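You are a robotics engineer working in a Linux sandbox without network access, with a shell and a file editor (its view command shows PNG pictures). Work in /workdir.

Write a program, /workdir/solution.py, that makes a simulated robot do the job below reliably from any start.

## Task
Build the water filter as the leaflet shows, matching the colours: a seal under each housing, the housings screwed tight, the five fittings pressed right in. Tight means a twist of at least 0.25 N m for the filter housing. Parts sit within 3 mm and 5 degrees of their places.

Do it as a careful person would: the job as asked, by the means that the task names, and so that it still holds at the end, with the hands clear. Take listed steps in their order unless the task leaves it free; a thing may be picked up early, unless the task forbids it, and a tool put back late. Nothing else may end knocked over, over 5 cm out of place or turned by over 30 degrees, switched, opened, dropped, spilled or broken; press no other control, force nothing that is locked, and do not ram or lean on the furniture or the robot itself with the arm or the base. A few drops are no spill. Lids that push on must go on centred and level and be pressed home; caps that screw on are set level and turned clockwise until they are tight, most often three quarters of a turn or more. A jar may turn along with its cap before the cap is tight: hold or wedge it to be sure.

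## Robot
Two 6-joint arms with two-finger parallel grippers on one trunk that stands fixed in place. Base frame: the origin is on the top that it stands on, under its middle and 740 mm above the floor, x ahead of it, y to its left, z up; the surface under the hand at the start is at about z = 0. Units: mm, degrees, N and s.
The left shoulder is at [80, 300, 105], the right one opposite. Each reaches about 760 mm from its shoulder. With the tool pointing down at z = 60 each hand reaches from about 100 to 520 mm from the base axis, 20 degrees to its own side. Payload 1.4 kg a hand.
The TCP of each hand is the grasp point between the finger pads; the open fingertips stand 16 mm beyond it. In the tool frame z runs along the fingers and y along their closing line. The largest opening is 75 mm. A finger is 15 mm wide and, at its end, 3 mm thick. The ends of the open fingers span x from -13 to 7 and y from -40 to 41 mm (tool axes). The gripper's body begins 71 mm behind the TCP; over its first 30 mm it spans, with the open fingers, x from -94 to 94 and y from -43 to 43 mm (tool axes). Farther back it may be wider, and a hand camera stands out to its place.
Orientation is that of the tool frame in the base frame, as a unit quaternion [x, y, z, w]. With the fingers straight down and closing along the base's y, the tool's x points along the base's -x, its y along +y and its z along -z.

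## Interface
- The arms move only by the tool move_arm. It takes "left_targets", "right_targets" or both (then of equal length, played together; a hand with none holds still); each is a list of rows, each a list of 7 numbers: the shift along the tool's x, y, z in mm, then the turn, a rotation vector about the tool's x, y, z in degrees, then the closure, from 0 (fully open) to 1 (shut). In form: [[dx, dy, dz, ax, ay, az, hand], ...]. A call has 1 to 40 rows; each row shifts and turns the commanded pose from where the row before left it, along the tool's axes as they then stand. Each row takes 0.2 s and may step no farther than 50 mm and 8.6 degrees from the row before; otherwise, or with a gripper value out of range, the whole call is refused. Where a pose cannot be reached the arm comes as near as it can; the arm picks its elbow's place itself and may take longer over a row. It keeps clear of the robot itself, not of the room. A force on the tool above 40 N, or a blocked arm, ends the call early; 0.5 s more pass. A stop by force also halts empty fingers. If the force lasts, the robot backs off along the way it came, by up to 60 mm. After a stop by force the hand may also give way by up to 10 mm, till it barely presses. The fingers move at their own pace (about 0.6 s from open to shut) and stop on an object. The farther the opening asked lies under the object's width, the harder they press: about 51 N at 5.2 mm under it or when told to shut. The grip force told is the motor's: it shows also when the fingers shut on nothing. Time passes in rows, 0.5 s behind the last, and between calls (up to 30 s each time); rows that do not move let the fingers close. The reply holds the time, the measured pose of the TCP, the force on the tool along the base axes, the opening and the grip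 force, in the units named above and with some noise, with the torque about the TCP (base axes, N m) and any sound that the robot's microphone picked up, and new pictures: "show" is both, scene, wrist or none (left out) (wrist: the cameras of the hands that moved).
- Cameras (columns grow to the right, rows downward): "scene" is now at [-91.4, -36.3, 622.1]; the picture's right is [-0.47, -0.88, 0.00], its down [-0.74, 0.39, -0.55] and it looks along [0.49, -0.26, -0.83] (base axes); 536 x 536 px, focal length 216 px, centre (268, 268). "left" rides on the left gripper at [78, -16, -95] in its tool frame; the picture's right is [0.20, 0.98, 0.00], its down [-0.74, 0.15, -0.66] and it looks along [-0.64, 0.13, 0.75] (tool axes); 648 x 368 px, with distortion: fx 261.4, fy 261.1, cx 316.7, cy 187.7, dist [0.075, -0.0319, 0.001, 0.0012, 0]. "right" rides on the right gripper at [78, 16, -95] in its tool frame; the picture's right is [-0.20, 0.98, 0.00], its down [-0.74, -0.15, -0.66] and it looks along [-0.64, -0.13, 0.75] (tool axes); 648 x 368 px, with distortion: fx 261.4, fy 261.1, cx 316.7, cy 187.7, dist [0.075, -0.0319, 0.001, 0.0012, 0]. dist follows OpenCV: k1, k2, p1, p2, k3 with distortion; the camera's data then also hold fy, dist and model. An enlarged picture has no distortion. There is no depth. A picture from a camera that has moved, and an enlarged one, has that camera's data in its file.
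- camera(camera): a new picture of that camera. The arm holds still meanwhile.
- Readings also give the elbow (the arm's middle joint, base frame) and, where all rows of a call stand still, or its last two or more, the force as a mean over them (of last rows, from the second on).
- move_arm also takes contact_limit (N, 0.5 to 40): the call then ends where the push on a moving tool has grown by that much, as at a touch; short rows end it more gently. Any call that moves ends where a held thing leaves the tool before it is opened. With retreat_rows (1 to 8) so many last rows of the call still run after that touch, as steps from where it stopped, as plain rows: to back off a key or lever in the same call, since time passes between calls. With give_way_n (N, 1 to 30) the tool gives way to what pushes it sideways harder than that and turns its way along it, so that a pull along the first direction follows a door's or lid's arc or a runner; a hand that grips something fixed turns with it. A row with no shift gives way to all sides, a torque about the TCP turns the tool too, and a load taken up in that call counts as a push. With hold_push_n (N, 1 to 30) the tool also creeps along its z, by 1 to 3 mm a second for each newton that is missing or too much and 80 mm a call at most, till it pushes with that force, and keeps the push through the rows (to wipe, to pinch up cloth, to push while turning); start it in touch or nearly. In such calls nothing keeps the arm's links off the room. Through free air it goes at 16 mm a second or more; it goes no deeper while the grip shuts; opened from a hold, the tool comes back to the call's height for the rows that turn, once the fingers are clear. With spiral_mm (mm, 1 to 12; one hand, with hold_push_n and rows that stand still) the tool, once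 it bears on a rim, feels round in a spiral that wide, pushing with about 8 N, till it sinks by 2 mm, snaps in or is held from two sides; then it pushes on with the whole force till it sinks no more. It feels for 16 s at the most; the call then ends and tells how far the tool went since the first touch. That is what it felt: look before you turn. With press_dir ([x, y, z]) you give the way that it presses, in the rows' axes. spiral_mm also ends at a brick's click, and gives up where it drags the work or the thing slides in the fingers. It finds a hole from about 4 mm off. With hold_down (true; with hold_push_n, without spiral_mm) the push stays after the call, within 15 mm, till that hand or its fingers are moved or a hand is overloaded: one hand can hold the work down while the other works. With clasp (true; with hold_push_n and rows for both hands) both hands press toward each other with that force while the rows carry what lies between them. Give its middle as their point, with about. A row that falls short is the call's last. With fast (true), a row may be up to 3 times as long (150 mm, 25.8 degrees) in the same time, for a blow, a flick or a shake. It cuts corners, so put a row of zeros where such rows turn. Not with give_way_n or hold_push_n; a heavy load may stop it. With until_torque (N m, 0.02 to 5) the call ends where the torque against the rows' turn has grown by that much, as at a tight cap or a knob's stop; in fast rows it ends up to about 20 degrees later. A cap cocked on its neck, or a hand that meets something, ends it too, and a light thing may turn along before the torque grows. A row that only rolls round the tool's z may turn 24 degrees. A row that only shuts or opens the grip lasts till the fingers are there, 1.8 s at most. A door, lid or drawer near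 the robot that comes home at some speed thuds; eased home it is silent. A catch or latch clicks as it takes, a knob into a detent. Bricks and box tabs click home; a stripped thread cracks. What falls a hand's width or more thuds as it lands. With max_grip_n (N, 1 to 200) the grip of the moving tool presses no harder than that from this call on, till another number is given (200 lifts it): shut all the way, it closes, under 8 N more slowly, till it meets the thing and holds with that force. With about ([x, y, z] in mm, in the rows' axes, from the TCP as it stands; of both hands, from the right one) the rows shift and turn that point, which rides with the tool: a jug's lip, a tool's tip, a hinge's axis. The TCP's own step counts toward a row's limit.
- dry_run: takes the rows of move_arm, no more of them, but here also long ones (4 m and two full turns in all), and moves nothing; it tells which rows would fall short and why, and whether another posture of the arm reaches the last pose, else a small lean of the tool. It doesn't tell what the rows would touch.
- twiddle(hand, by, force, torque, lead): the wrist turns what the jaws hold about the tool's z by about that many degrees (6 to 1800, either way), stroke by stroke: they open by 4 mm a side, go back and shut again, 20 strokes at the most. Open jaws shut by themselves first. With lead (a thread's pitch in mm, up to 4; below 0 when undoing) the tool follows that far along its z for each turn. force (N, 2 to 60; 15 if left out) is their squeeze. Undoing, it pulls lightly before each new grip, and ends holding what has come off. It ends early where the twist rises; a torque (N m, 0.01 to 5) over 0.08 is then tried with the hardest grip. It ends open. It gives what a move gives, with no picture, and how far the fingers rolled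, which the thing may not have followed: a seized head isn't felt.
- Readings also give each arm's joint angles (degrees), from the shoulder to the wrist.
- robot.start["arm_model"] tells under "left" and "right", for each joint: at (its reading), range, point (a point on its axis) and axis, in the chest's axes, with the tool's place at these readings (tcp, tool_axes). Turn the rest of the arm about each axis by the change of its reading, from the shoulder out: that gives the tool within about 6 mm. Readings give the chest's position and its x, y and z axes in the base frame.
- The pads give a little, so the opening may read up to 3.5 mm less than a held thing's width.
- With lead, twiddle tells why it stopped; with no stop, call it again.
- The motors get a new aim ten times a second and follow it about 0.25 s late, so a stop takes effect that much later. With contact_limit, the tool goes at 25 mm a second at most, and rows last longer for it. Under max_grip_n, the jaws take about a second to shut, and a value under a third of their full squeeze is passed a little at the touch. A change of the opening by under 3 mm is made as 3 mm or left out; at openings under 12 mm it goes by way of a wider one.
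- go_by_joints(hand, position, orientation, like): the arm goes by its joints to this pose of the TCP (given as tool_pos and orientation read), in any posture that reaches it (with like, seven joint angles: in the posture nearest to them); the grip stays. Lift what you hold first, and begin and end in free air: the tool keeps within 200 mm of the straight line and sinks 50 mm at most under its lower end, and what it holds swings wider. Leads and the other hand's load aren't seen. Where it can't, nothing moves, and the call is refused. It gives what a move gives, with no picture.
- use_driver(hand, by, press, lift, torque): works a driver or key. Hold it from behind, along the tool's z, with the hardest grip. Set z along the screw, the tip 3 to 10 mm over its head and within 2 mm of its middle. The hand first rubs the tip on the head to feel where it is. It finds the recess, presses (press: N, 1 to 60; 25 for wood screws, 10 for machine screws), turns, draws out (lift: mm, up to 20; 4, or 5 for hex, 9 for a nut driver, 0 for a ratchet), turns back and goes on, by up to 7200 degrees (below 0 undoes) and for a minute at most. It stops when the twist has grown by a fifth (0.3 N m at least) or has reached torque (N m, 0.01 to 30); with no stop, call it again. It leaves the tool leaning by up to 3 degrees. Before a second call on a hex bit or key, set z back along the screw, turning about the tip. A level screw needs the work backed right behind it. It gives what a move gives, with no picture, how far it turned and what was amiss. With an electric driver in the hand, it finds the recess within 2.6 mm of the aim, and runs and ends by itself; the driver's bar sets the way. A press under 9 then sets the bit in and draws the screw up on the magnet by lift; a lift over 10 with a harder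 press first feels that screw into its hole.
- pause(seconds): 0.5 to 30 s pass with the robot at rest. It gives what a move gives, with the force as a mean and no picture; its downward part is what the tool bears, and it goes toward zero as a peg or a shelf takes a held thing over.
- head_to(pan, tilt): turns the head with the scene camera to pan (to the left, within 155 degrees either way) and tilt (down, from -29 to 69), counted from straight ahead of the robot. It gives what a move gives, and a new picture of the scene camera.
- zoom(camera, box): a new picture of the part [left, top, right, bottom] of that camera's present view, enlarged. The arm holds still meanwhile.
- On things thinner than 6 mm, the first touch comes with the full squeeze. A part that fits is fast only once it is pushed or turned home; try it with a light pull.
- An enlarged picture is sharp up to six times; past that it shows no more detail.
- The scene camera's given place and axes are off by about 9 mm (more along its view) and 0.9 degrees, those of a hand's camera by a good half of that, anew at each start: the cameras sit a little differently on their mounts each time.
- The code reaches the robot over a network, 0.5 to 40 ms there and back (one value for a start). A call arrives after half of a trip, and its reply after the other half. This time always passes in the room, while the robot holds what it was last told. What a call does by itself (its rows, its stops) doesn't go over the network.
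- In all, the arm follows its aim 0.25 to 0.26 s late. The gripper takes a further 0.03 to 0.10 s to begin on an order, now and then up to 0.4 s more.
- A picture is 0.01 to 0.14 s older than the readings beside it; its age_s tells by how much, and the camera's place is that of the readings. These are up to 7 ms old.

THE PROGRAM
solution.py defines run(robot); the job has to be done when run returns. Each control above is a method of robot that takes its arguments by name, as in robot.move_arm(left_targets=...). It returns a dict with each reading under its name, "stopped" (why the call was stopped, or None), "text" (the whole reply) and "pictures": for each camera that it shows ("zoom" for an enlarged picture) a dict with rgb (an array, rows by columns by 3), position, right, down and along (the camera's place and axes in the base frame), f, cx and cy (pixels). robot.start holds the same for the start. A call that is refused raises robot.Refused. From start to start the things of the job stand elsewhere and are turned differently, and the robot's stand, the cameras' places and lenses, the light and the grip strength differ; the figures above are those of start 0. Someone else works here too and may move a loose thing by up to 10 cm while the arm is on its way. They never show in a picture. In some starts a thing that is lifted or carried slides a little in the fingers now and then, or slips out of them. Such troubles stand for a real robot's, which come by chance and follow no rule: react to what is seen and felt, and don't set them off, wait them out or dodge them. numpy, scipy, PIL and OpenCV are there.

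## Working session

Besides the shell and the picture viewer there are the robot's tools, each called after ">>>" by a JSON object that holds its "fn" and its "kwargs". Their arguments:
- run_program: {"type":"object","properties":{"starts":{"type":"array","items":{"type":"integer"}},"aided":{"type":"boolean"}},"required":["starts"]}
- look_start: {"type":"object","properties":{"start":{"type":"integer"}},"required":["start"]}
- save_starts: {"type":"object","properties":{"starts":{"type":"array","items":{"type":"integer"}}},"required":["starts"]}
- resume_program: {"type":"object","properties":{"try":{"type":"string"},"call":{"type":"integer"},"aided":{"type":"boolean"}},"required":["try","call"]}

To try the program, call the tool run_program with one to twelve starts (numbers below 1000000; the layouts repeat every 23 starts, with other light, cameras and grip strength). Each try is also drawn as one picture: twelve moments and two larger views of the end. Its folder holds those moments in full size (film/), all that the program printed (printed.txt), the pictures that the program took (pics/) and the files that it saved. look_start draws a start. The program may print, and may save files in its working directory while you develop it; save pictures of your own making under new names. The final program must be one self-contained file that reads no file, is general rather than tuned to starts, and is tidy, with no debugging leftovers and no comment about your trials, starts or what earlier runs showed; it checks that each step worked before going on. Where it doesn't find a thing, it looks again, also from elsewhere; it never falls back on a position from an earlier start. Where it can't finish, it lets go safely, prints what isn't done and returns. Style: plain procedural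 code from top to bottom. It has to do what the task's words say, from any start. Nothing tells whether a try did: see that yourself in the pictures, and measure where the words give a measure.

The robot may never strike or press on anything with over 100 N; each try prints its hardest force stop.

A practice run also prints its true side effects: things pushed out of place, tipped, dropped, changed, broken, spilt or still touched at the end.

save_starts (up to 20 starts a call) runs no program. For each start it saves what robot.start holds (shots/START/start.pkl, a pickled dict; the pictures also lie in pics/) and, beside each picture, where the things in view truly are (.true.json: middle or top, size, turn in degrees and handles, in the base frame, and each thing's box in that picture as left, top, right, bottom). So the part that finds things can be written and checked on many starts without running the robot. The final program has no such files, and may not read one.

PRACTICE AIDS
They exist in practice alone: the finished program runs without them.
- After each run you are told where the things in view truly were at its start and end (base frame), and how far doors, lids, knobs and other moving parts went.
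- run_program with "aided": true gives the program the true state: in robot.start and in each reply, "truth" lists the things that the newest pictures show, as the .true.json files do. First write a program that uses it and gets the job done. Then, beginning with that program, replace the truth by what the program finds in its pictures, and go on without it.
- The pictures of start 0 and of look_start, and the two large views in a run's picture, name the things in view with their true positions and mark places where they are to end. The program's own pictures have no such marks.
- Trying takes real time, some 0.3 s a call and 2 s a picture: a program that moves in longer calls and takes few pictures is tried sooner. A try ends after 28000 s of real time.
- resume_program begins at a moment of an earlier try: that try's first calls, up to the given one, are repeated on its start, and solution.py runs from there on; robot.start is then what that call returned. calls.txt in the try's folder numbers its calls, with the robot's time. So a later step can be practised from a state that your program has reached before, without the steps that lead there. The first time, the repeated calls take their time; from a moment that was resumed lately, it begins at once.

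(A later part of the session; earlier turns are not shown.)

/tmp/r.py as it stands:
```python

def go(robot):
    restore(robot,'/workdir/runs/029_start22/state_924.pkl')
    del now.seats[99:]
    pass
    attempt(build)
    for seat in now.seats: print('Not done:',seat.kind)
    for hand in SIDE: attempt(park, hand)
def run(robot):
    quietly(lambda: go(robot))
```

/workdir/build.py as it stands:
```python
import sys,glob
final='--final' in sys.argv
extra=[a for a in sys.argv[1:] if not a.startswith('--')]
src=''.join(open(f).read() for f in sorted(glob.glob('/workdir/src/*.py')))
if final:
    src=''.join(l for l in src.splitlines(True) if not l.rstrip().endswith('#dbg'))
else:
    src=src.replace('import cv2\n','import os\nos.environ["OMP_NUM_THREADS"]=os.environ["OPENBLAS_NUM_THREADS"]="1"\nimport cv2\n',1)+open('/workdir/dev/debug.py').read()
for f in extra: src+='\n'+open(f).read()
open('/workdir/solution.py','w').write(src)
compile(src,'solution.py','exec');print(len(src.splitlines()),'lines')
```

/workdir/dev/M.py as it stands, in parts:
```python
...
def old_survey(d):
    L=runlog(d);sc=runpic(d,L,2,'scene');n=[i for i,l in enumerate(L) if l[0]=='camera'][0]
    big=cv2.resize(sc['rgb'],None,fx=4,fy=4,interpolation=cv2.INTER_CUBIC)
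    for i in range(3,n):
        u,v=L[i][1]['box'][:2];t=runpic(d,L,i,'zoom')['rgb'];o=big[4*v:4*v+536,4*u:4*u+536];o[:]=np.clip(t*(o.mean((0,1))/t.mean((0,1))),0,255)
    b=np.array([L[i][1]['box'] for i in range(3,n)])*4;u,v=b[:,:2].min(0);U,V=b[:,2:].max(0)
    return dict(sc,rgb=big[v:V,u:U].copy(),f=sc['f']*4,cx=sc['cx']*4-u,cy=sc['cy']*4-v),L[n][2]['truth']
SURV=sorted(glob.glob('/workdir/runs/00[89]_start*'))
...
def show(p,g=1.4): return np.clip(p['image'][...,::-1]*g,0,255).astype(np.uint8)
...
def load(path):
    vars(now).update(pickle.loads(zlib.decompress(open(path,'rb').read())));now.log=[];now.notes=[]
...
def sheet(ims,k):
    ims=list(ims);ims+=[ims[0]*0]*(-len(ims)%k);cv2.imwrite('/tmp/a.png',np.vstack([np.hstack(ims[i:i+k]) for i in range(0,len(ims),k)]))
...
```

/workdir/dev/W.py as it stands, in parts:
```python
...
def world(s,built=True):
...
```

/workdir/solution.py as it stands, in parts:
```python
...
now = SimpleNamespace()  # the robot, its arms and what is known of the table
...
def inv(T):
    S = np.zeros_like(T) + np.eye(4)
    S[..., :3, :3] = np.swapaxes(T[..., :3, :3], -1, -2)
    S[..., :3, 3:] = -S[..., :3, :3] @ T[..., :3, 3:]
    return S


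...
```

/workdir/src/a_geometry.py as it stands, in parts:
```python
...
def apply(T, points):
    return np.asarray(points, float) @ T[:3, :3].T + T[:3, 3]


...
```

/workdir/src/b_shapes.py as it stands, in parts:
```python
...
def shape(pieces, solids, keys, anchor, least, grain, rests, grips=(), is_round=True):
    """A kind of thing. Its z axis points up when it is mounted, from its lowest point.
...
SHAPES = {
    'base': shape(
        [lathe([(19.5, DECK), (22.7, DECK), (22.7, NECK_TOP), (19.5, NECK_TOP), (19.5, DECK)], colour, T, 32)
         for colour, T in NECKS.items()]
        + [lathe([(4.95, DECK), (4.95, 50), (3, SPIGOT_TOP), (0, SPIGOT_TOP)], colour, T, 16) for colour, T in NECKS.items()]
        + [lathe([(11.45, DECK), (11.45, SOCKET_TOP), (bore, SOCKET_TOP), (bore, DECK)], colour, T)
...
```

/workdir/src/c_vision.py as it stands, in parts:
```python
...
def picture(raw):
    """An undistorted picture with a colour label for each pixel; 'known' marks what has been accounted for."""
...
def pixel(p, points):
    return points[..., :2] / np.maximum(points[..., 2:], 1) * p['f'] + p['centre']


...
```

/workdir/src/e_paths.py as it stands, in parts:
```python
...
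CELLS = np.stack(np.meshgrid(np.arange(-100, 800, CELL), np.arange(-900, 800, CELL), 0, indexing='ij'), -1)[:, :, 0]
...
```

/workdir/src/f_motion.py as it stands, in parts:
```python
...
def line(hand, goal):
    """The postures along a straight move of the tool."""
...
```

```bash
cd /workdir; ls; ls shots | head -40; cat dev/M.py dev/fake.py; ls /tmp/world*.pkl; cat dev/resume.py
```

```text
build.py
dev
mont.py
pics
runs
shots
solution.py
src
start0
tab.py
0
1
10
11
12
13
14
15
16
17
18
19
2
20
21
22
23
24
25
3
4
5
6
7
8
9
import sys,zlib,traceback,glob,pickle,time,json;sys.path.insert(0,'/workdir')
for _f in sorted(glob.glob('/workdir/src/*.py')): exec(compile(open(_f).read(),_f,'exec'))
from mont import mont
np.set_printoptions(precision=2,suppress=True,linewidth=200)
def runlog(d): return pickle.load(open(d+'/log.pkl','rb'))
def runpic(d,L,i,cam):
    p=dict(L[i][2]['pictures'][cam]);f=f'{d}/pics/{i:03d}_{cam}.png';p['rgb']=cv2.imread(f)[...,::-1].copy();return p
def old_survey(d):
    L=runlog(d);sc=runpic(d,L,2,'scene');n=[i for i,l in enumerate(L) if l[0]=='camera'][0]
    big=cv2.resize(sc['rgb'],None,fx=4,fy=4,interpolation=cv2.INTER_CUBIC)
    for i in range(3,n):
        u,v=L[i][1]['box'][:2];t=runpic(d,L,i,'zoom')['rgb'];o=big[4*v:4*v+536,4*u:4*u+536];o[:]=np.clip(t*(o.mean((0,1))/t.mean((0,1))),0,255)
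    b=np.array([L[i][1]['box'] for i in range(3,n)])*4;u,v=b[:,:2].min(0);U,V=b[:,2:].max(0)
    return dict(sc,rgb=big[v:V,u:U].copy(),f=sc['f']*4,cx=sc['cx']*4-u,cy=sc['cy']*4-v),L[n][2]['truth']
SURV=sorted(glob.glob('/workdir/runs/00[89]_start*'))
KIND={'filter base':'base','seal ring':'seal','sediment cartridge':'yellow','carbon cartridge':'black','resin cartridge':'orange','filter housing':'housing','inlet elbow':'elbow','pressure gauge':'gauge','drain bung':'bung','tap knob':'knob','swan spout':'spout'}
def show(p,g=1.4): return np.clip(p['image'][...,::-1]*g,0,255).astype(np.uint8)
def paint(im,p,m,Tc,col=(0,255,255),z=1,screens=()):
    c=outline(m,Tc,p,600)
    for u in (pixel(p,apply(Tc,c['points']))+.5)*z-.5: cv2.circle(im,tuple(np.round(u).astype(int).tolist()),1 if z>1 else 0,col,-1)
def crop(p,m,Tc,n=260,screens=(),pad=1.4):
    uv=pixel(p,apply(Tc,m['faces'].reshape(-1,3)));w=min(np.ptp(uv,axis=0).max()*pad,700);c=(uv.min(0)+uv.max(0))/2;z=n/w
    A=np.array([[z,0,n/2-z*c[0]],[0,z,n/2-z*c[1]]]);im=cv2.warpAffine(show(p),A,(n,n),flags=cv2.INTER_CUBIC)
    for u in pixel(p,apply(Tc,outline(m,Tc,p,150)['points'])): cv2.circle(im,tuple(np.round(A@np.r_[u,1]).astype(int).tolist()),1,(0,255,255),-1)
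    return im
PAL=np.array([(150,120,90),(255,255,255),(0,0,0),(0,0,220),(0,130,255),(0,230,230),(90,150,190),(0,170,0),(255,50,0),(255,200,120)],np.uint8)
def load(path):
    vars(now).update(pickle.loads(zlib.decompress(open(path,'rb').read())));now.log=[];now.notes=[]
def looks_of(run):
    d=glob.glob(f'/workdir/runs/{run}*')[0];log,notes=pickle.load(open(d+'/log.pkl','rb'))
    looks=[n for n in notes if n[0]=='look'];files=sorted(glob.glob(d+'/pics/*_right.png')+glob.glob(d+'/pics/*_left.png'),key=lambda f:int(f.split('/')[-1].split('_')[0]))[-len(looks):]
    for n,fn in zip(looks,files):
        p=picture(dict(n[8],rgb=cv2.imread(fn)[...,::-1].copy()));p['screens'].append(screen(p,apply(inv(n[4]),hand_faces(n[5]))));p['pose']=n[3];p['n']=n[2];p['note']=n
        yield p
def sheet(ims,k):
    ims=list(ims);ims+=[ims[0]*0]*(-len(ims)%k);cv2.imwrite('/tmp/a.png',np.vstack([np.hstack(ims[i:i+k]) for i in range(0,len(ims),k)]))
def checkpoint(name=''): pass
# kinematic stand-in for the robot, to try planning code offline
class Fake:
    def __init__(s):
        s.C={h:forward(h,np.radians([0,25,-15,80,0,0])) for h in SIDE};s.o={h:75. for h in SIDE};s.rows=0
        eye=lambda h:twist([78,16*SIDE[h],-95,0,0,0])@twist([0,0,0,-.51,-.63,1.69] if h=='right' else [0,0,0,-.63,-.42,1.32])
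        s.start=s.reply();s.start['pictures']={}
        for h in SIDE:
            R=np.array([[-.2*SIDE[h],.98,0],[-.74,-.15*SIDE[h],-.66],[-.64,-.13*SIDE[h],.75]]).T;T=s.C[h]@shift(78,16*SIDE[h],-95);R=T[:3,:3]@R
            s.start['pictures'][h]=dict(position=T[:3,3],right=R[:,0],down=R[:,1],along=R[:,2])
    def reply(s):
        r=dict(stopped=None,text='',pictures={})
        for h,T in s.C.items(): r.update({h+'_tool_pos':T[:3,3],h+'_orientation':Rotation.from_matrix(T[:3,:3]).as_quat(),h+'_opening':s.o[h],h+'_ft_force':[0,0,0],h+'_wrist_torque':[0,0,0]})
        return r
    def move_arm(s,**k):
        for h in SIDE:
            for r in k.get(h+'_targets',[]):
                assert size(np.array(r[:3]))<=50 and size(np.array(r[3:6]))<=8.6
                s.C[h]=s.C[h]@twist(np.r_[r[:3],np.radians(r[3:6])]);s.o[h]=75*(1-r[6]);s.rows+=1
        return s.reply()
def fake_world(w):
    wake(Fake());arms=now.arms;vars(now).update({k:v for k,v in pickle.loads(pickle.dumps(w)).items() if k!='arms'});now.arms=arms
    for h in SIDE: now.arms[h].usable=True;drive(h,[PARK])
/tmp/world0.pkl
/tmp/world1.pkl
# usage: resume.py RUNFOLDER CALL [step] : builds a solution.py that goes on from a checkpoint
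import sys,os,glob
d=glob.glob('/workdir/runs/'+sys.argv[1]+'*')[0] if not os.path.isdir('/workdir/runs/'+sys.argv[1]) else '/workdir/runs/'+sys.argv[1]
n=sys.argv[2];count=int(sys.argv[3]) if len(sys.argv)>3 else 99
open('/tmp/r.py','w').write(f'''
def go(robot):
    restore(robot,'{d}/state_{n}.pkl')
    del now.seats[{count}:]
    {sys.argv[4] if len(sys.argv)>4 else 'pass'}
    attempt(build)
    for seat in now.seats: print('Not done:',seat.kind)
    for hand in SIDE: attempt(park, hand)
def run(robot):
    quietly(lambda: go(robot))
''')
os.system('cd /workdir && python build.py /tmp/r.py')
print(os.path.basename(d),n)
```

```bash
cd /workdir; cat src/g_*.py src/h_*.py
```

```text
# ---------------------------------------------------------------- surveying the table

WANTED = {'rack': 1, 'board': 1, 'seal': 3, 'yellow': 1, 'orange': 1, 'housing': 3, 'black': 1,
          'knob': 1, 'bung': 1, 'elbow': 1, 'gauge': 1, 'spout': 1}
SURE = .52
DECK_FACES = block((-135, -68, 0), (135, 68, DECK - 1), 'white')[0]


def things_of(*kinds):
    return [thing for thing in now.things if thing.kind in kinds]


def missing():
    return [kind for kind, count in WANTED.items() if len(things_of(kind)) < count]


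def middle(thing):
    return apply(thing.pose, SHAPES[thing.kind]['centre'])


def account_for(p, kind, T):
    """Enters a thing into a picture, as something that is explained and that hides what lies behind it."""
    faces = apply(inv(p['pose']) @ T, SHAPES[kind]['faces'])
    p['screens'].append(screen(p, faces))
    if kind == 'base':
        p['screens'].append(screen(p, apply(inv(p['pose']) @ T, DECK_FACES)))
    if kind not in ('rack', 'board'):
        for uv in pixel(p, faces[faces[..., 2].min(1) > 15]):
            cv2.fillConvexPoly(p['known'], np.round(uv).astype(np.int32), 1)


def mask_robot(p):
    """Marks where the robot is in a scene picture, and its black and white parts as explained."""
    for hand, arm in now.arms.items():
        centres, radii = body_balls(hand, arm.q, hand_balls(hand, 75))
        cover(p, centres, radii + 3, p['shadow'])
    cover_solids(p, FIXTURES, 3, p['shadow'])
    p['known'] |= p['shadow'] * np.isin(p['label'], (COLOURS.index('black'), COLOURS.index('white')))


def plausible(kind, T, but=None):
    """Whether a thing can lie like this: in the room, on something and inside nothing."""
    dots, centre = apply(T, SHAPES[kind]['dots']), apply(T, SHAPES[kind]['centre'])
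    others = [thing for thing in now.things if thing is not but and thing.pose is not None]
    solids = FIXTURES + solids_of('base', now.base) + [solid for it in others for solid in solids_of(it.kind, it.pose)]
    gap = np.min([distance(solid, np.r_[[centre], dots]) for solid in solids], 0)
    i, j = np.clip((centre - CELLS[0, 0])[:2] // CELL, 0, np.array(CELLS.shape[:2]) - 1).astype(int)
    return (centre[0] > 0 and centre[1] > now.wall and all(field[i, j] > 0 for _, _, field in now.fields[:1])
            and gap[0] > 0 and min(dots[:, 2].min(), gap.min()) < 6
            and all(size(centre - middle(it)) > 45 for it in others if it.kind == kind))


def candidates(kind, p, near, within):
    """Likely poses of a thing with their scores, for one height of what it lies on after the other."""
    if kind == 'spout':
        yield [settle(kind, rack.pose @ shift(*RACK_HOLES[0][:2], 8.5) @ turn(2, yaw * DEG) @ turn(0, 3 * DEG), p,
                      [6, 4, 2.5, 1.5], (1.5, 1.5, 1, 2, 2, 8)) for rack in things_of('rack') for yaw in range(0, 360, 15)]
    for floor in {'seal': (16, 0, DECK), 'rack': (0,), 'board': (0,)}.get(kind, (0, 27)):
        found = detect(kind, p, near, within, floor, 5 + 5 * WANTED[kind], 1 if floor < 20 else 5)
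        yield found + [settle(kind, T @ turn(2, np.pi), p, [5, 3, 2]) for _, T in found[:kind == 'rack']]


def find_things(p, near, within):
    """Adds the missing things that the picture shows, and notes where it shows something like them."""
    for kind in missing():
        for fits in candidates(kind, p, near, within):
            for score, T in sorted(fits, key=lambda fit: -fit[0]):
                if kind in missing() and score > .3 and plausible(kind, T):
                    print('  found', kind, f'{score:.2f}', apply(T, SHAPES[kind]['centre']), T[:3, 2]) if score > SURE else 0  #dbg
                    if score > SURE:
                        now.things.append(SimpleNamespace(kind=kind, pose=T, seat=None, trouble=dict.fromkeys(SIDE, 0)))
                        account_for(p, kind, T)
                    else:
                        now.hints.append((kind, apply(T, SHAPES[kind]['centre']), 25))
            if kind not in missing():
                break


def disc(radius):
    return cv2.getStructuringElement(cv2.MORPH_ELLIPSE, (2 * radius + 1, 2 * radius + 1))


def map_room(p):
    """Maps the wall on the right, the leaflets and the low clutter, and notes what the robot hides."""
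    def seen_at(mask, z):
        uv = pixel(p, apply(inv(p['pose']), CELLS + [0, 0, z]))
        return labels(dict(mask=mask.astype(np.uint8)), uv, 'mask')

    def field(cells):
        return cv2.distanceTransform(1 - cells.astype(np.uint8), cv2.DIST_L2, 5).clip(0, 999) * CELL

    explained = p['shadow'].copy()
    cover_solids(p, solids_of('base', now.base) + [s for t in now.things for s in solids_of(t.kind, t.pose)], 9, explained)
    table = np.isin(p['label'], (COLOURS.index('table'), COLOURS.index('clear')))
    white = cv2.morphologyEx(seen_at((p['label'] == COLOURS.index('white')) > explained, 0), cv2.MORPH_OPEN, disc(1))
    _, groups, stats, _ = cv2.connectedComponentsWithStats(cv2.morphologyEx(white, cv2.MORPH_CLOSE, disc(2)))
    tall = (groups > 0) & (stats[groups, 4] * CELL ** 2 > 3e4) & (CELLS[..., 0] > 150)
    free = cv2.morphologyEx(seen_at(table, 0), cv2.MORPH_OPEN, disc(2))
    _, groups, stats, _ = cv2.connectedComponentsWithStats(free)
    rows = ((groups > 0) & (stats[groups, 4] * CELL ** 2 > 1e4))[(CELLS[:, 0, 0] > 150) & (CELLS[:, 0, 0] < 650)]
    now.wall = np.quantile(CELLS[0, rows.argmax(1), 1], .25)
    sheets = cv2.morphologyEx(np.uint8(tall & (CELLS[..., 1] > now.wall + 40)), cv2.MORPH_CLOSE, disc(10))
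    count, groups = cv2.connectedComponents(sheets)
    tall = CELLS[..., 0] > 740
    for i, j in (np.nonzero(groups == k) for k in range(1, count)):
        foot = j[i < i.min() + 12]
        tall[i.min():, foot.min():foot.max() + 1] = True
    other = ~table > explained
    low = seen_at(other, 0) & (field(tall | sheets) > 12) & (CELLS[..., 1] > now.wall + 20) & (CELLS[..., 0] > 100)
    low = cv2.morphologyEx(np.uint8(low), cv2.MORPH_OPEN, disc(1))
    other = cv2.morphologyEx(np.uint8(~table), cv2.MORPH_CLOSE, disc(int(p['f'] / 90)))
    now.fields = [(450, .6, field(tall))]
    for top in (25, 50, 85):
        now.fields.append((top, 0, field(low)))
        low = low & seen_at(other, top) & seen_at(other, top - 12)
    now.unseen = seen_at(explained, 10)


def mosaic():
    """The table as the scene camera sees it, put together from pictures enlarged four times."""
    raw = order('camera', camera='scene')['pictures']['scene']
    whole, side = picture(raw), len(raw['rgb'])
    corners = [(20, 330, 0), (20, -680, 0), (680, 420, 0), (680, -680, 0), (560, 0, 130), (300, 420, 0)]
    uv = pixel(whole, apply(inv(whole['pose']), corners))
    counts = np.minimum(np.ceil(np.ptp(uv, axis=0) / (side // 4) - .15), 4).astype(int)
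    left, top = np.clip((uv.min(0) + uv.max(0) - counts * (side // 4)) / 2, 0, side - counts * (side // 4)).astype(int).tolist()
    rgb = np.zeros((counts[1] * side, counts[0] * side, 3), np.uint8)
    for i, j in np.ndindex(*counts):
        u, v = left + i * (side // 4), top + j * (side // 4)
        tile = order('zoom', camera='scene', box=[u, v, u + side // 4, v + side // 4])['pictures']['zoom']['rgb']
        gain = raw['rgb'][v:v + side // 4, u:u + side // 4].mean((0, 1)) / tile.mean((0, 1))
        rgb[j * side:(j + 1) * side, i * side:(i + 1) * side] = np.clip(cv2.resize(tile, (side, side)) * gain, 0, 255)
    return picture(dict(raw, rgb=rgb, f=raw['f'] * 4, cx=(raw['cx'] - left) * 4, cy=(raw['cy'] - top) * 4))


def survey():
    """Raises the arms out of the view, finds the base and the things round it and maps the room."""
    for hand in SIDE:
        resync(hand)
        drive(hand, [PARK])
    for pan, tilt in ((-15, 56), (-30, 50), (0, 62)):
        order('head_to', pan=pan, tilt=tilt)
        scene = mosaic()
        found = detect('base', scene, np.array([280, -150]), 500, loose=6)
        if found and found[0][0] > SURE:
            now.base = levelled(found[0][1])
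            scene['pose'] = now.base @ inv(found[0][1]) @ scene['pose']
            mask_robot(scene)
            account_for(scene, 'base', now.base)
            find_things(scene, now.base[:3, 3], 520)
            map_room(scene)
            now.scene = scene
            return
    require(False, 'the filter base is not to be seen')


# ---------------------------------------------------------------- finding out where the hands truly are

def sight_base(p, unsure):
    """The base's pose in a hand picture, in the camera's frame, with its score and information."""
    m, view = SHAPES['base'], inv(p['pose'])
    spread = np.array([3, 3, 3, .6, .6, .6]) * unsure
    T, score, info = track(m, view @ now.base, p, [8, 5, 3, 2, 1.2], belief(now.base, m['centre'], spread))
    if score < .5:
        guesses = [S for _, S in detect('base', p, apply(now.base, m['anchor']), 130, loose=8)[:1]]
        for S in guesses + [now.base @ turn(2, a) @ shift(13, 0, 0) @ turn(2, -a) for a in np.arange(7) * 2 * np.pi / 7]:
            again = track(m, view @ S, p, [9, 5, 3, 2, 1.2], belief(S, m['centre'], spread * [9, 9, 1, 1, 1, 9]))
            if again[1] > score + .05:
                T, score, info = again
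    now.notes.append(('fit', len(now.log), 'base', T, score))  #dbg
    return T, score, info


def fit_arms(sightings, first):
    """Fits the models of both arms and the base's place to all sightings of the base."""
    spread = np.r_[MODEL_SPREAD, MODEL_SPREAD, 12, 12, .5, .001, .001, 1.2 * DEG]

    def misses(x):
        v, out = x * spread, [x]
        for k, hand in enumerate(SIDE):
            if sightings[hand]:
                read, way, seen, weight = (np.array(column) for column in zip(*sightings[hand]))
                model = MODEL + v[..., None, 24 * k:24 * k + 24]
                camera = forward(hand, read + misreading(hand, read, way, model)) @ now.arms[hand].told_eye @ twist(model[..., 18:])
                miss = untwist(inv(camera @ seen) @ first @ twist(v[..., None, 48:]))
                out.append((weight @ miss[..., None]).reshape(x.shape[:-1] + (-1,)))
        return np.concatenate(out, -1)

    fit = least_squares(misses, np.zeros(54), lambda x: (misses(x + 1e-4 * np.eye(54)) - misses(x)).T / 1e-4,
                        loss='soft_l1', f_scale=2, max_nfev=25)
    v = fit.x * spread
    now.base = levelled(first @ twist(v[48:]))
    for k, (hand, arm) in enumerate(now.arms.items()):
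        arm.model = MODEL + v[24 * k:24 * k + 24]
        arm.eye = arm.told_eye @ twist(arm.model[18:])
        arm.q = arm.read + misreading(hand, arm.read, arm.went, arm.model)
        arm.tool = forward(hand, arm.q)
    now.notes.append(('arms', fit.cost, v, fit.fun[54:]))  #dbg


def calibrate():
    """Looks at the base from many postures of each arm; what the scene camera placed follows the base's correction."""
    sightings, first = {hand: [] for hand in SIDE}, now.base
    for hand, arm in now.arms.items():
        for far in (270, 380, 520):
            choice = viewpoints(hand, apply(now.base, (0, 0, 40)), far - 110, far, 50 * DEG, 60)
            if len(choice) > 40:
                break
        visited = [np.median(choice, 0)] if len(choice) else []
        while len(visited) <= min(12, len(choice)) and len(sightings[hand]) < 8:
            apart = np.min([size((choice - q) * [3, 1.5, 1.5, 1, 1, .7]) for q in visited], 0)
            visited.append(choice[apart.argmin() if len(visited) == 1 else (apart - .25 * size(choice - arm.q)).argmax()])
            if attempt(travel, hand, visited[-1]):
                T, score, info = sight_base(look(hand), 6 if len(sightings[hand]) < 3 else 2)
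                if score > .5:
                    doubt = 2 * np.linalg.inv(info + 1e-6 * np.eye(6)) + np.diag([.5] * 3 + [.1 * DEG] * 3) ** 2
                    sightings[hand].append((arm.read, arm.went, T, np.linalg.cholesky(np.linalg.inv(doubt)).T))
                    fit_arms(sightings, first)
        arm.usable = len(sightings[hand]) >= 4
        print('calibrated', hand, len(now.log), len(sightings[hand]), len(visited) - 1, [n[1] for n in now.notes if n[0] == 'arms'][-1:])  #dbg
    correction = now.base @ inv(first)
    now.scene['pose'] = correction @ now.scene['pose']
    for thing in now.things:
        thing.pose = correction @ thing.pose
    map_room(now.scene)
```

```bash
cd /workdir; cat dev/truth.py; ls shots/3 shots/3/pics; python - <<'E'
import json
d=json.load(open('/workdir/shots/3/pics/000_scene.true.json'))
for t in (d if isinstance(d,list) else d['things']): print(t)
E
```

```text
import json,glob
def truth(s):
    out=[]
    for f in sorted(glob.glob(f'/workdir/shots/{s}/pics/*.true.json')):
        for t in json.load(open(f))['things']:
            if not any(o['name']==t['name'] and o['centre']==t['centre'] for o in out): out.append(t)
    return out
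if __name__=='__main__':
  for s in range(23):
    T=truth(s);o=f'{s:2d} '
    for n,k in [('filter base','B'),('inlet elbow','E'),('drain bung','b'),('tap knob','K'),('gauge','G'),('swan spout','S'),('filter housing','H'),('cartridge','C')]:
        for t in T:
            if n in t['name']: o+='%s(%d,%d%s) '%(k,t['centre'][0],t['centre'][1],',%d'%t['yaw'] if k=='B' or (k=='H' and t['tilt']==90) else '')
    print(o)
shots/3:
pics
start.pkl

shots/3/pics:
000_left.json
000_left.png
000_left.true.json
000_right.json
000_right.png
000_right.true.json
000_scene.json
000_scene.png
000_scene.true.json
{'name': 'filter base', 'centre': [293.0, -165.0, 27.0], 'size': [270.0, 136.0, 53.0], 'yaw': -90.0, 'tilt': 0, 'foot_top_z': [0.0, 53.0], 'box': [224, 205, 324, 268]}
{'name': 'seal ring', 'centre': [417.0, -74.0, 19.0], 'size': [58.0, 58.0, 5.0], 'yaw': 89.0, 'tilt': 0, 'foot_top_z': [16.0, 21.0], 'box': [224, 204, 242, 219]}
{'name': 'sediment cartridge', 'centre': [160.0, -147.0, 48.0], 'size': [36.0, 36.0, 95.0], 'yaw': -81.0, 'tilt': 0, 'foot_top_z': [0.0, 95.0], 'box': [276, 254, 291, 283]}
{'name': 'seal ring', 'centre': [414.0, -161.0, 19.0], 'size': [58.0, 58.0, 5.0], 'yaw': 89.0, 'tilt': 0, 'foot_top_z': [16.0, 21.0], 'box': [251, 198, 269, 213]}
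{'name': 'carbon cartridge', 'centre': [406.0, -3.0, 48.0], 'size': [36.0, 36.0, 95.0], 'yaw': -75.0, 'tilt': 0, 'foot_top_z': [0.0, 95.0], 'box': [200, 198, 219, 228]}
{'name': 'seal ring', 'centre': [412.0, -248.0, 19.0], 'size': [58.0, 58.0, 5.0], 'yaw': 89.0, 'tilt': 0, 'foot_top_z': [16.0, 21.0], 'box': [276, 193, 294, 207]}
{'name': 'resin cartridge', 'centre': [487.0, 49.0, 48.0], 'size': [36.0, 36.0, 95.0], 'yaw': 32.0, 'tilt': 0, 'foot_top_z': [0.0, 95.0], 'box': [177, 182, 198, 213]}
{'name': 'filter housing', 'centre': [226.0, 73.0, 28.0], 'size': [57.0, 57.0, 106.0], 'yaw': -140.0, 'tilt': 90, 'foot_top_z': [0.0, 57.0], 'box': [175, 256, 219, 293]}
{'name': 'filter housing', 'centre': [354.0, 91.0, 53.0], 'size': [57.0, 57.0, 106.0], 'yaw': 104.0, 'tilt': 0, 'foot_top_z': [0.0, 106.0], 'box': [164, 215, 196, 253]}
{'name': 'filter housing', 'centre': [491.0, 158.0, 28.0], 'size': [57.0, 57.0, 106.0], 'yaw': 145.0, 'tilt': 90, 'foot_top_z': [0.0, 57.0], 'box': [138, 191, 172, 229]}
{'name': 'inlet elbow', 'centre': [285.0, -457.0, 8.0], 'size': [18.0, 33.0, 41.0], 'yaw': 59.0, 'tilt': 90, 'foot_top_z': [-2.0, 19.0]}
{'name': 'drain bung', 'centre': [350.0, -469.0, 11.0], 'size': [21.0, 21.0, 32.0], 'yaw': -59.0, 'tilt': 90, 'foot_top_z': [0.0, 21.0]}
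{'name': 'tap knob', 'centre': [396.0, -312.0, 15.0], 'size': [30.0, 30.0, 38.0], 'yaw': -93.0, 'tilt': 90, 'foot_top_z': [0.0, 30.0], 'box': [299, 195, 311, 204]}
{'name': 'spark plug', 'centre': [398.0, 292.0, 38.0], 'size': [15.0, 15.0, 60.0], 'yaw': 90.0, 'tilt': 0, 'foot_top_z': [8.0, 68.0], 'box': [103, 237, 115, 249]}
{'name': 'pilot nozzle', 'centre': [398.0, 250.0, 38.0], 'size': [15.0, 15.0, 60.0], 'yaw': 90.0, 'tilt': 0, 'foot_top_z': [8.0, 68.0], 'box': [117, 232, 130, 245]}
{'name': 'probe block', 'centre': [398.0, 250.0, 12.0], 'size': [116.0, 40.0, 23.0], 'yaw': -90.0, 'tilt': 0, 'foot_top_z': [0.0, 23.0], 'box': [107, 232, 152, 257]}
```

```bash
cd /workdir; cat src/c_*.py
```

```text
# ---------------------------------------------------------------- pictures

def camera_pose(raw):
    pose = shift(*raw['position'])
    pose[:3, :3] = Rotation.from_matrix(np.c_[raw['right'], raw['down'], raw['along']]).as_matrix()
    return pose


def picture(raw):
    """An undistorted picture with a colour label for each pixel; 'known' marks what has been accounted for."""
    rgb, f, centre = raw['rgb'], raw['f'], np.array([raw['cx'], raw['cy']]) - .5
    if 'dist' in raw:
        lens, ideal = (np.array([[f, 0, centre[0]], [0, fy, centre[1]], [0, 0, 1]]) for fy in (raw['fy'], f))
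        maps = cv2.initUndistortRectifyMap(lens, np.array(raw['dist'], float), None, ideal, rgb.shape[1::-1], cv2.CV_32FC1)
        rgb = cv2.remap(rgb, *maps, cv2.INTER_CUBIC, borderMode=cv2.BORDER_REPLICATE)
    image = cv2.GaussianBlur(rgb.astype('f'), (0, 0), .7)
    log = np.log(cv2.GaussianBlur(image, (0, 0), .7) + 4)
    tint = np.dstack([log[..., 0] - log[..., 1], log[..., 2] - log[..., 1], log.max(2)])
    some, table = tint[::4, ::4].reshape(-1, 3), np.array([-.28, .11, 4.7], 'f')
    for _ in range(3):
        like = (size(some[:, :2] - table[:2]) < .1) & (some[:, 2] > 4.1)
        if like.mean() > .06:
            table = (np.median(some[like], 0) * 3 + [-.28, .11, 4.7]).astype('f') / 4
    u, v, light = cv2.split(tint - table)
    label, best = np.zeros(u.shape, np.uint8), np.full(u.shape, np.inf, 'f')
    for k, (u0, v0, dark, bright) in enumerate(TINTS.values()):
        miss = (u - u0) ** 2 + (v - v0) ** 2 + (light - np.clip(light, dark, bright)) ** 2
        label[miss < best] = k
        best = np.minimum(best, miss)
    return dict(image=image, label=label, f=f, centre=centre, pose=camera_pose(raw),
                screens=[], known=np.zeros_like(label), shadow=np.zeros_like(label))


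def pixel(p, points):
    return points[..., :2] / np.maximum(points[..., 2:], 1) * p['f'] + p['centre']


def labels(p, uv, layer='label'):
    flat = uv.reshape(len(uv), -1, 2).astype('f')
    return cv2.remap(p[layer], flat, None, cv2.INTER_NEAREST).reshape(uv.shape[:-1])


def in_view(p, uv, border=4):
    return ((uv > border) & (uv < np.array(p['label'].shape[::-1]) - 1 - border)).all(-1)


def on_plane(p, uv, z):
    """Where the rays through the pixels uv come down to the height z."""
    ray = np.concatenate([(uv - p['centre']) / p['f'], np.ones(uv.shape[:-1] + (1,))], -1) @ p['pose'][:3, :3].T
    return p['pose'][:3, 3] + ray * (z - p['pose'][2, 3]) / np.minimum(ray[..., 2:], -1e-3)


def screen(p, faces):
    """Those of the faces, given in the camera's frame, that can hide something: their planes and boxes."""
    normal = np.cross(faces[:, 2] - faces[:, 0], faces[:, 3] - faces[:, 1])
    level = (normal * faces[:, 0]).sum(1)
    front = (level < 0) & (faces[..., 2].max(1) > 1)
    faces, uv = faces[front], pixel(p, faces[front])
    sides = np.cross(faces, np.roll(faces, -1, 1))
    return np.concatenate([normal[front, None], sides], 1), level[front], uv.min(1), uv.max(1)


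def hidden(p, points, screens):
    """Which points, given in the camera's frame, lie behind one of the screens."""
    behind, uv, nearer = np.zeros(len(points), bool), pixel(p, points), points - .4 * unit(points)
    for planes, level, low, high in screens:
        near = (low < uv.max(0, initial=0)).all(1) & (high > uv.min(0, initial=9999)).all(1)
        if near.any():
            reach = (planes[near].reshape(-1, 3) @ nearer.T).reshape(near.sum(), 5, -1)
            behind |= ((reach[:, 0] < level[near, None]) & (reach[:, 1:].max(1) <= 0)).any(0)
    return behind


def outline(m, T, p, count=220):
    """Points on the visible edges of mesh m at pose T in the camera's frame, with their outward normals."""
    facing = ((inv(T)[:3, 3] - m['faces'][:, 0]) * m['normal']).sum(1) > 0
    one, other = facing[m['one']], facing[m['other']]
    edge = np.nonzero((one != other) | (one & m['crease']))[0]
    a, b = apply(T, m['start'][edge]), apply(T, m['end'][edge])
    along = pixel(p, b) - pixel(p, a)
    ends = np.r_[0, np.cumsum(size(along) * (a[:, 2] > 15) * (b[:, 2] > 15) * in_view(p, pixel(p, (a + b) / 2), -300))]
    step = np.clip(ends[-1] / count, 2.5, 9 if count > 100 else 99)
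    marks = np.arange(step / 2, ends[-1], step)
    k = np.searchsorted(ends, marks) - 1
    edge, points = edge[k], a[k] + ((marks - ends[k]) / (ends[k + 1] - ends[k]))[:, None] * (b - a)[k]
    normal = unit(along[k])[:, ::-1] * [-1, 1] * np.where(one[edge], 1, -1)[:, None]
    own = ~hidden(p, points, [screen(p, apply(T, m['faces'][facing]))])
    seen = own & in_view(p, pixel(p, points)) & ~hidden(p, points, p['screens'] if count > 100 else [])
    edge = edge[seen]
    return dict(points=apply(inv(T), points[seen]), normal=normal[seen], rim=(one != other)[edge], step=step,
                colour=m['colour'][np.where(one, m['one'], m['other'])[edge]], share=seen.sum() / max(own.sum(), 1))


def find_edges(p, uv, c, reach):
    """For each point of an outline: the offset to the likeliest edge across it, and how sure that is."""
    h = max(.5, reach / 14)
    s = np.arange(-reach - 2 * h, reach + 2.1 * h, h)
    line = (uv[:, None] + c['normal'][:, None] * s[:, None]).astype('f')
    aside = (c['normal'][:, None, ::-1] * [1, -1]).astype('f')
    values = sum(cv2.remap(p['image'], line + k * aside, None, cv2.INTER_LINEAR, borderMode=cv2.BORDER_REPLICATE) for k in (-1, 0, 1))
    slope = size(values[:, 2:] - values[:, :-2]) / (6 * h)
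    depth = c['normal'][:, None] * max(2, reach / 5)
    inside, outside = (MATCH[c['colour'][:, None], labels(p, line[:, 2:-2] + k * depth)] for k in (-1, 1))
    fit = (.12 + .88 * inside) * (1 - .4 * outside * c['rim'][:, None])
    peak = (slope[:, 1:-1] >= slope[:, :-2]) & (slope[:, 1:-1] > slope[:, 2:])
    best = (np.sqrt(slope[:, 1:-1]) * peak * fit * np.exp(-(s[2:-2] / reach) ** 2)).argmax(1)
    row = np.arange(len(best))
    before, at, after = (slope[row, best + k] for k in range(3))
    offset = s[best + 2] + h * np.clip(.5 * (before - after) / np.minimum(before - 2 * at + after, -1e-6), -1, 1)
    return offset, np.clip((at - 1.2) / 4, 0, 1) * peak[row, best] * (.2 + .8 * inside[row, best])


def belief(T, centre, spread, spins=False):
    """Information on a thing's own twist, from spreads (mm, degrees) along the axes that T is given in."""
    R = T[:3, :3]
    A = np.block([[R, R @ np.cross(np.eye(3), centre).T], [np.zeros((3, 3)), R]])
    A[:, 5] *= not spins
    A /= (np.array(spread) * [1, 1, 1, DEG, DEG, DEG])[:, None]
    return A.T @ A


def track(m, T, p, reaches, prior=np.zeros((6, 6)), believed=None):
    """Fits mesh m to the picture's edges, from pose T in the camera's frame; reaches are search widths in mm.

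    Returns the pose, the share of the outline that was found, and the information on the pose.
    """
    believed, score, info = T if believed is None else believed, 0., np.zeros((6, 6))
    for reach in reaches:
        c = outline(m, T, p)
        if len(c['points']) < 12:
            return T, 0., np.zeros((6, 6))
        points, normal = c['points'], c['normal']
        at = apply(T, points)
        scale = p['f'] / np.median(at[:, 2])
        offset, sure = find_edges(p, pixel(p, at), c, max(reach * scale, 2))
        target = (pixel(p, at) * normal).sum(1) + offset
        slack = max(.7, m['rough'] * scale, reach * scale / 4)
        for _ in range(4):
            at = apply(T, points)
            miss = target - (pixel(p, at) * normal).sum(1)
            pull = np.c_[normal, -(normal * at[:, :2]).sum(1) / at[:, 2]] * p['f'] / at[:, 2:] @ T[:3, :3]
            J = np.c_[pull, np.cross(points, pull)]
            weight = sure / (1 + (miss / slack) ** 2) ** 2
            JW = J.T * weight * min(1, c['step'] / 4) / (1 + (.3 * scale) ** 2)
            info = JW @ J
            damping = np.diag([.02] * 3 + [100] * 3)
            T = T @ twist(np.linalg.solve(info + prior + damping, JW @ miss - prior @ untwist(inv(believed) @ T)))
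        score = np.average(sure * np.exp(-(miss / slack / 1.5) ** 2), weights=1 + c['rim'])
    return T, score * min(1, .4 + 1.2 * c['share']), info


def settle(kind, T, p, reaches, spread=(50, 50, .5, 1, 1, 90)):
    """Fits a thing that rests near the pose T; poses are in the base frame."""
    m, view = SHAPES[kind], inv(p['pose'])
    T, score, _ = track(m, view @ T, p, reaches, belief(T, m['centre'], spread, m['round']))
    return score, p['pose'] @ T


def agreement(p, kind, T):
    """How much of a thing at the pose T the picture would show, and which share of that has the thing's colour."""
    m, S = SHAPES[kind], inv(p['pose']) @ T
    points = apply(S, m['faces'].mean(1))
    uv = pixel(p, points)[None]
    facing = m['area'] * np.maximum(-(unit(points) * (m['normal'] @ S[:3, :3].T)).sum(1), 0)
    shown = facing * (in_view(p, uv) & (labels(p, uv, 'shadow') == 0))[0] * (points[:, 2] > 30) * ~hidden(p, points, p['screens'])
    return shown.sum() / facing.sum(), MATCH[m['colour'], labels(p, uv)[0]] @ shown / max(shown.sum(), 1)


def patches(m, key, p, near, within):
    """Groups of pixels where a thing's anchor may be, going by its colour."""
    mask = (MATCH[key] == 1).astype(np.uint8)[p['label']] > p['known']
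    mask = cv2.morphologyEx(mask.astype(np.uint8), cv2.MORPH_OPEN, np.ones((3, 3), np.uint8))
    _, groups, stats, middles = cv2.connectedComponentsWithStats(mask)
    spots = on_plane(p, middles, m['anchor'][2] / 2)
    scales = p['f'] / np.maximum(apply(inv(p['pose']), spots)[:, 2], 30)
    areas = stats[1:, 4] / scales[1:] ** 2
    for k in np.nonzero((areas > m['least']) & (areas < 30 * m['reach'] ** 2))[0] + 1:
        v, u = np.nonzero(groups[stats[k, 1]:, stats[k, 0]:][:stats[k, 3], :stats[k, 2]] == k)
        area = np.zeros(stats[k, 3:1:-1], np.uint8)
        cv2.fillConvexPoly(area, cv2.convexHull(np.c_[u, v].astype(np.int32)), 1)
        step = max(1, int(m['grain'] * scales[k] * .8))
        uv = np.argwhere(area[::step, ::step])[:, ::-1] * step + stats[k, :2]
        uv = uv[size(on_plane(p, uv, m['anchor'][2] / 2)[:, :2] - near[:2]) < within + m['anchor'][2] / 2]
        for piece in np.array_split(uv, 1 + len(uv) // 800)[:4]:
            if len(piece):
                yield piece


def detect(kind, p, near, within, floor=0, tries=8, loose=.5):
    """Likely poses of a thing in a picture, with their scores, the best first."""
    m, view, guesses = SHAPES[kind], inv(p['pose']), []
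    for uv in [uv for key in m['keys'] for uv in patches(m, key, p, near, within)]:
        for rest in raised(np.array(m['rests']), floor):
            steps = 1 if m['round'] and abs(rest[2, 2]) > .99 else int(np.clip(m['reach'] * 3 / m['grain'], 18, 72))
            spots = on_plane(p, uv, apply(rest, m['anchor'])[2])
            middle = spots.mean(0)
            moves = ((spots - middle) @ view[:3, :3].T)[:, None]
            for yaw in np.arange(steps) * 2 * np.pi / steps:
                T = turn(2, yaw) @ rest
                T = shift(*middle - apply(T, m['anchor'])) @ T
                c = outline(m, view @ T, p, 70)
                if c['rim'].sum() > 10:
                    at = (apply(view @ T, c['points']) + moves).astype('f')
                    edge, depth = pixel(p, at), c['normal'] * m['grain'] * .7 * p['f'] / at[0, 0, 2]
                    inside, outside = (MATCH[c['colour'], labels(p, edge + k * depth)] for k in (-1, 1))
                    fit = np.maximum(inside * (1 - .7 * outside * c['rim']), .4 * labels(p, edge - depth, 'known')).mean(1)
                    guesses.append((fit.max(), shift(*spots[fit.argmax()] - middle) @ T))
    found, tried = [], []
    for fit, T in sorted(guesses, key=lambda g: -g[0]):
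        if fit < .25 or len(tried) >= tries:
            break
        close = [S for S in tried if size(apply(S, m['centre']) - apply(T, m['centre'])) < m['reach'] * .6]
        if len(close) < 4 and all(size(untwist(inv(S) @ T)[3:]) > 25 * DEG for S in close):
            tried.append(T)
            found.append(settle(kind, T, p, m['grain'] * np.array([2.2, 1.5, 1, .6, .3]), (50, 50, loose, loose, loose, 90)))
    return sorted(found, key=lambda g: -g[0])
```

```bash
cd /workdir; cat > dev/top.py <<'E'
exec(open('/workdir/dev/W.py').read())
def top(s,x0=0,x1=720,y0=-720,y1=-150,z=.62):
    im=np.full((int((x1-x0)*z),int((y1-y0)*z),3),255,np.uint8)
    P=lambda p:np.c_[(y1-p[:,1])*z,(x1-p[:,0])*z].astype(np.int32)
    for (top_,lean,f),col in zip(now.fields,[(0,0,0),(200,200,200),(150,150,150),(100,100,100)]):
        for u in P(CELLS[f==0]): cv2.circle(im,tuple(u.tolist()),1,col,-1)
    cv2.line(im,*map(tuple,P(np.array([[x0,now.wall],[x1,now.wall]])).tolist()),(0,0,0),2)
    col=dict(elbow=(255,0,0),knob=(0,160,0),bung=(0,0,255),gauge=(0,0,0),rack=(90,150,190),spout=(120,120,120))
    for k,T in [('base',now.base)]+[(t.kind,t.pose) for t in now.things]:
        for u in P(apply(T,SHAPES[k]['fine'])): cv2.circle(im,tuple(u.tolist()),0,col.get(k,(200,150,150)),-1)
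    cv2.circle(im,tuple(P(np.array([[60,-300]]))[0].tolist()),int(44*z),(0,0,0),1)
    cv2.putText(im,str(s),(5,20),0,.7,(0,0,255),2);cv2.rectangle(im,(0,0),(im.shape[1]-1,im.shape[0]-1),(0,0,0))
    return im
if __name__=='__main__':
    ims=[]
    for s in map(int,sys.argv[1:]): world(s);ims.append(top(s))
    sheet(ims,4)
E
python dev/top.py 0 3 4 8 10 13 17 22
```

```text
(no output)
```

View /tmp/a.png

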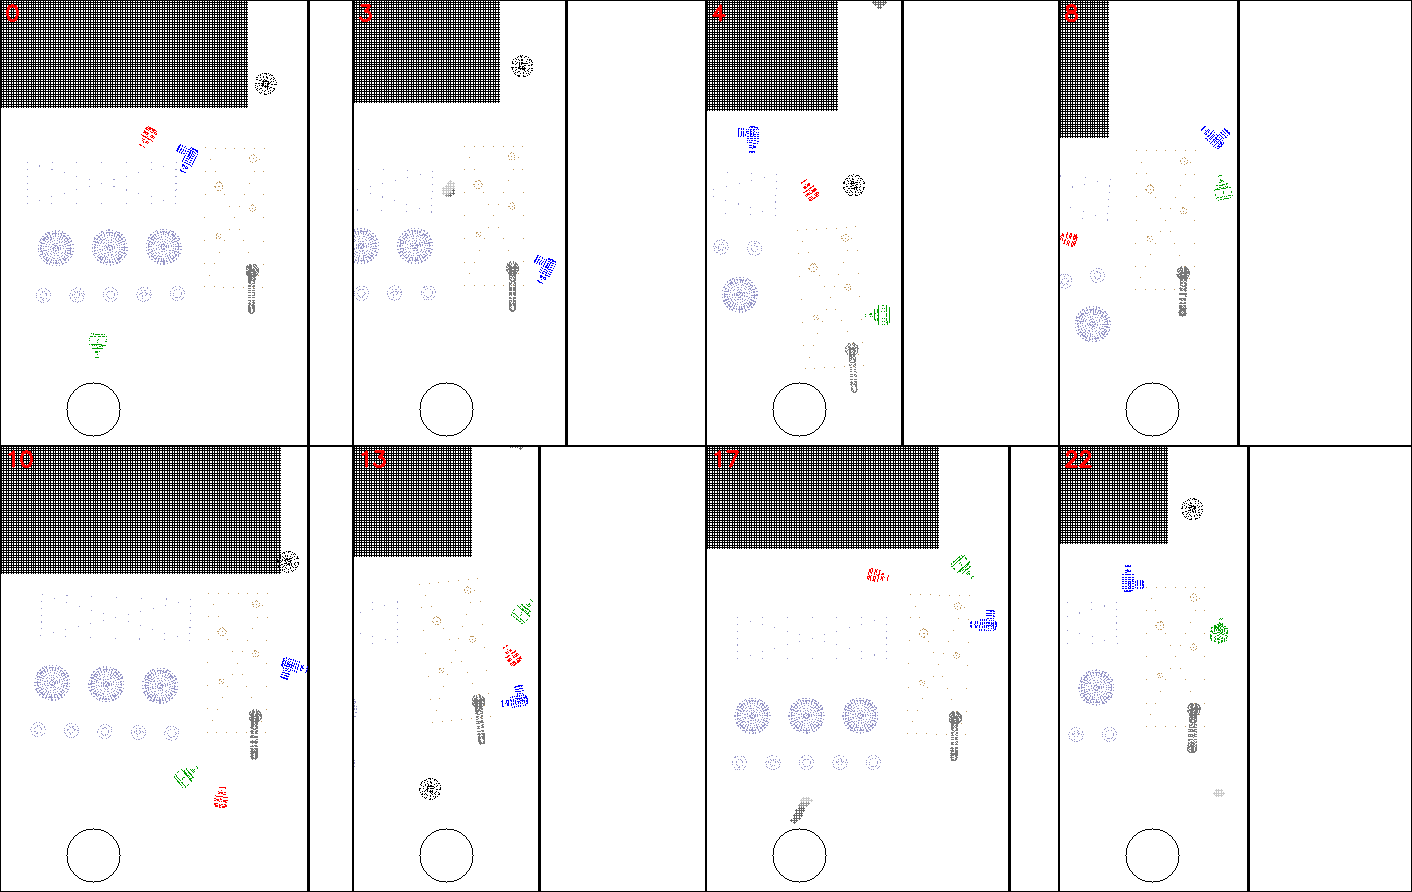

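```bash
cd /workdir; cat > /tmp/v.py <<'E'
exec(open('/workdir/dev/W.py').read())
ims=[]
for s in (0,3,10,17):
    world(s);p=now.scene
    uv=pixel(p,apply(inv(p['pose']),[(600,now.wall+150,0),(200,now.wall-20,0),(650,now.wall-20,120),(200,now.wall+200,0)]))
    lo=uv.min(0).astype(int).clip(0)-30;hi=uv.max(0).astype(int)+30;lo=lo.clip(0)
    im=show(p)[lo[1]:hi[1],lo[0]:hi[0]];k=640/max(im.shape[:2]);im=cv2.resize(im,None,fx=k,fy=k,interpolation=cv2.INTER_CUBIC)
    o=np.zeros((640,640,3),np.uint8);o[:im.shape[0],:im.shape[1]]=im;ims.append(o)
sheet(ims,2)
E
python /tmp/v.py
```

```text
Traceback (most recent call last):
  File "/tmp/v.py", line 4, in <module>
    world(s);p=now.scene
               ^^^^^^^^^
AttributeError: 'types.SimpleNamespace' object has no attribute 'scene'
```

View /tmp/a.png

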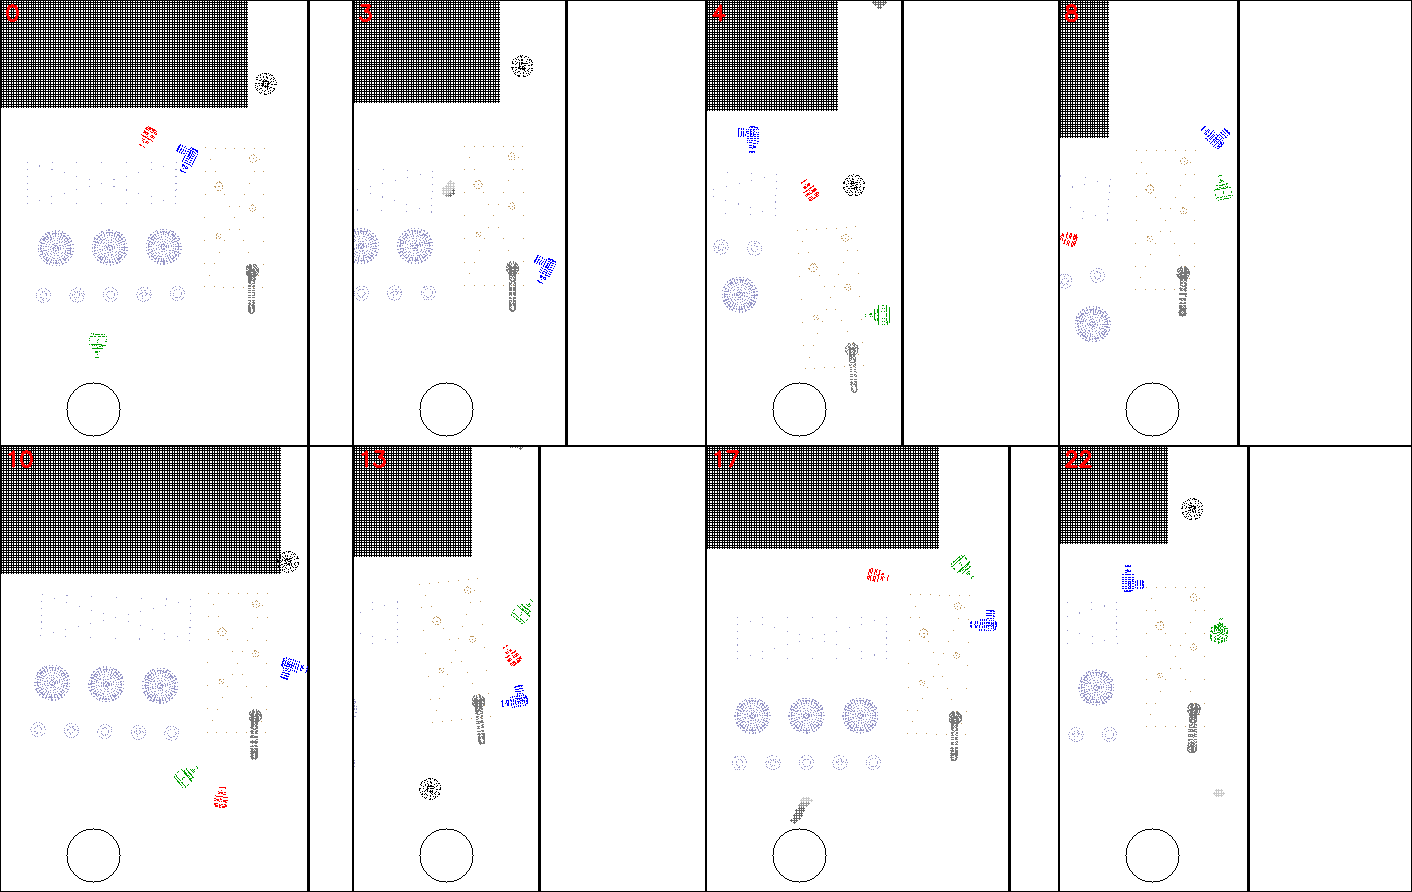

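```bash
cd /workdir; cat > /tmp/v.py <<'E'
exec(open('/workdir/dev/W.py').read())
ims=[]
for s in (0,3,10,17):
    world(s);d=[d for d in SURV if d.endswith('start%d'%s)][0];p=picture(old_survey(d)[0])
    uv=pixel(p,apply(inv(p['pose']),[(600,now.wall+150,0),(200,now.wall-20,0),(650,now.wall-20,120),(200,now.wall+200,0)]))
    lo=uv.min(0).astype(int).clip(0)-30;hi=uv.max(0).astype(int)+30;lo=lo.clip(0)
    im=show(p)[lo[1]:hi[1],lo[0]:hi[0]];k=640/max(im.shape[:2]);im=cv2.resize(im,None,fx=k,fy=k,interpolation=cv2.INTER_CUBIC)
    o=np.zeros((640,640,3),np.uint8);o[:im.shape[0],:im.shape[1]]=im;ims.append(o)
sheet(ims,2)
E
python /tmp/v.py
```

```text
(no output)
```

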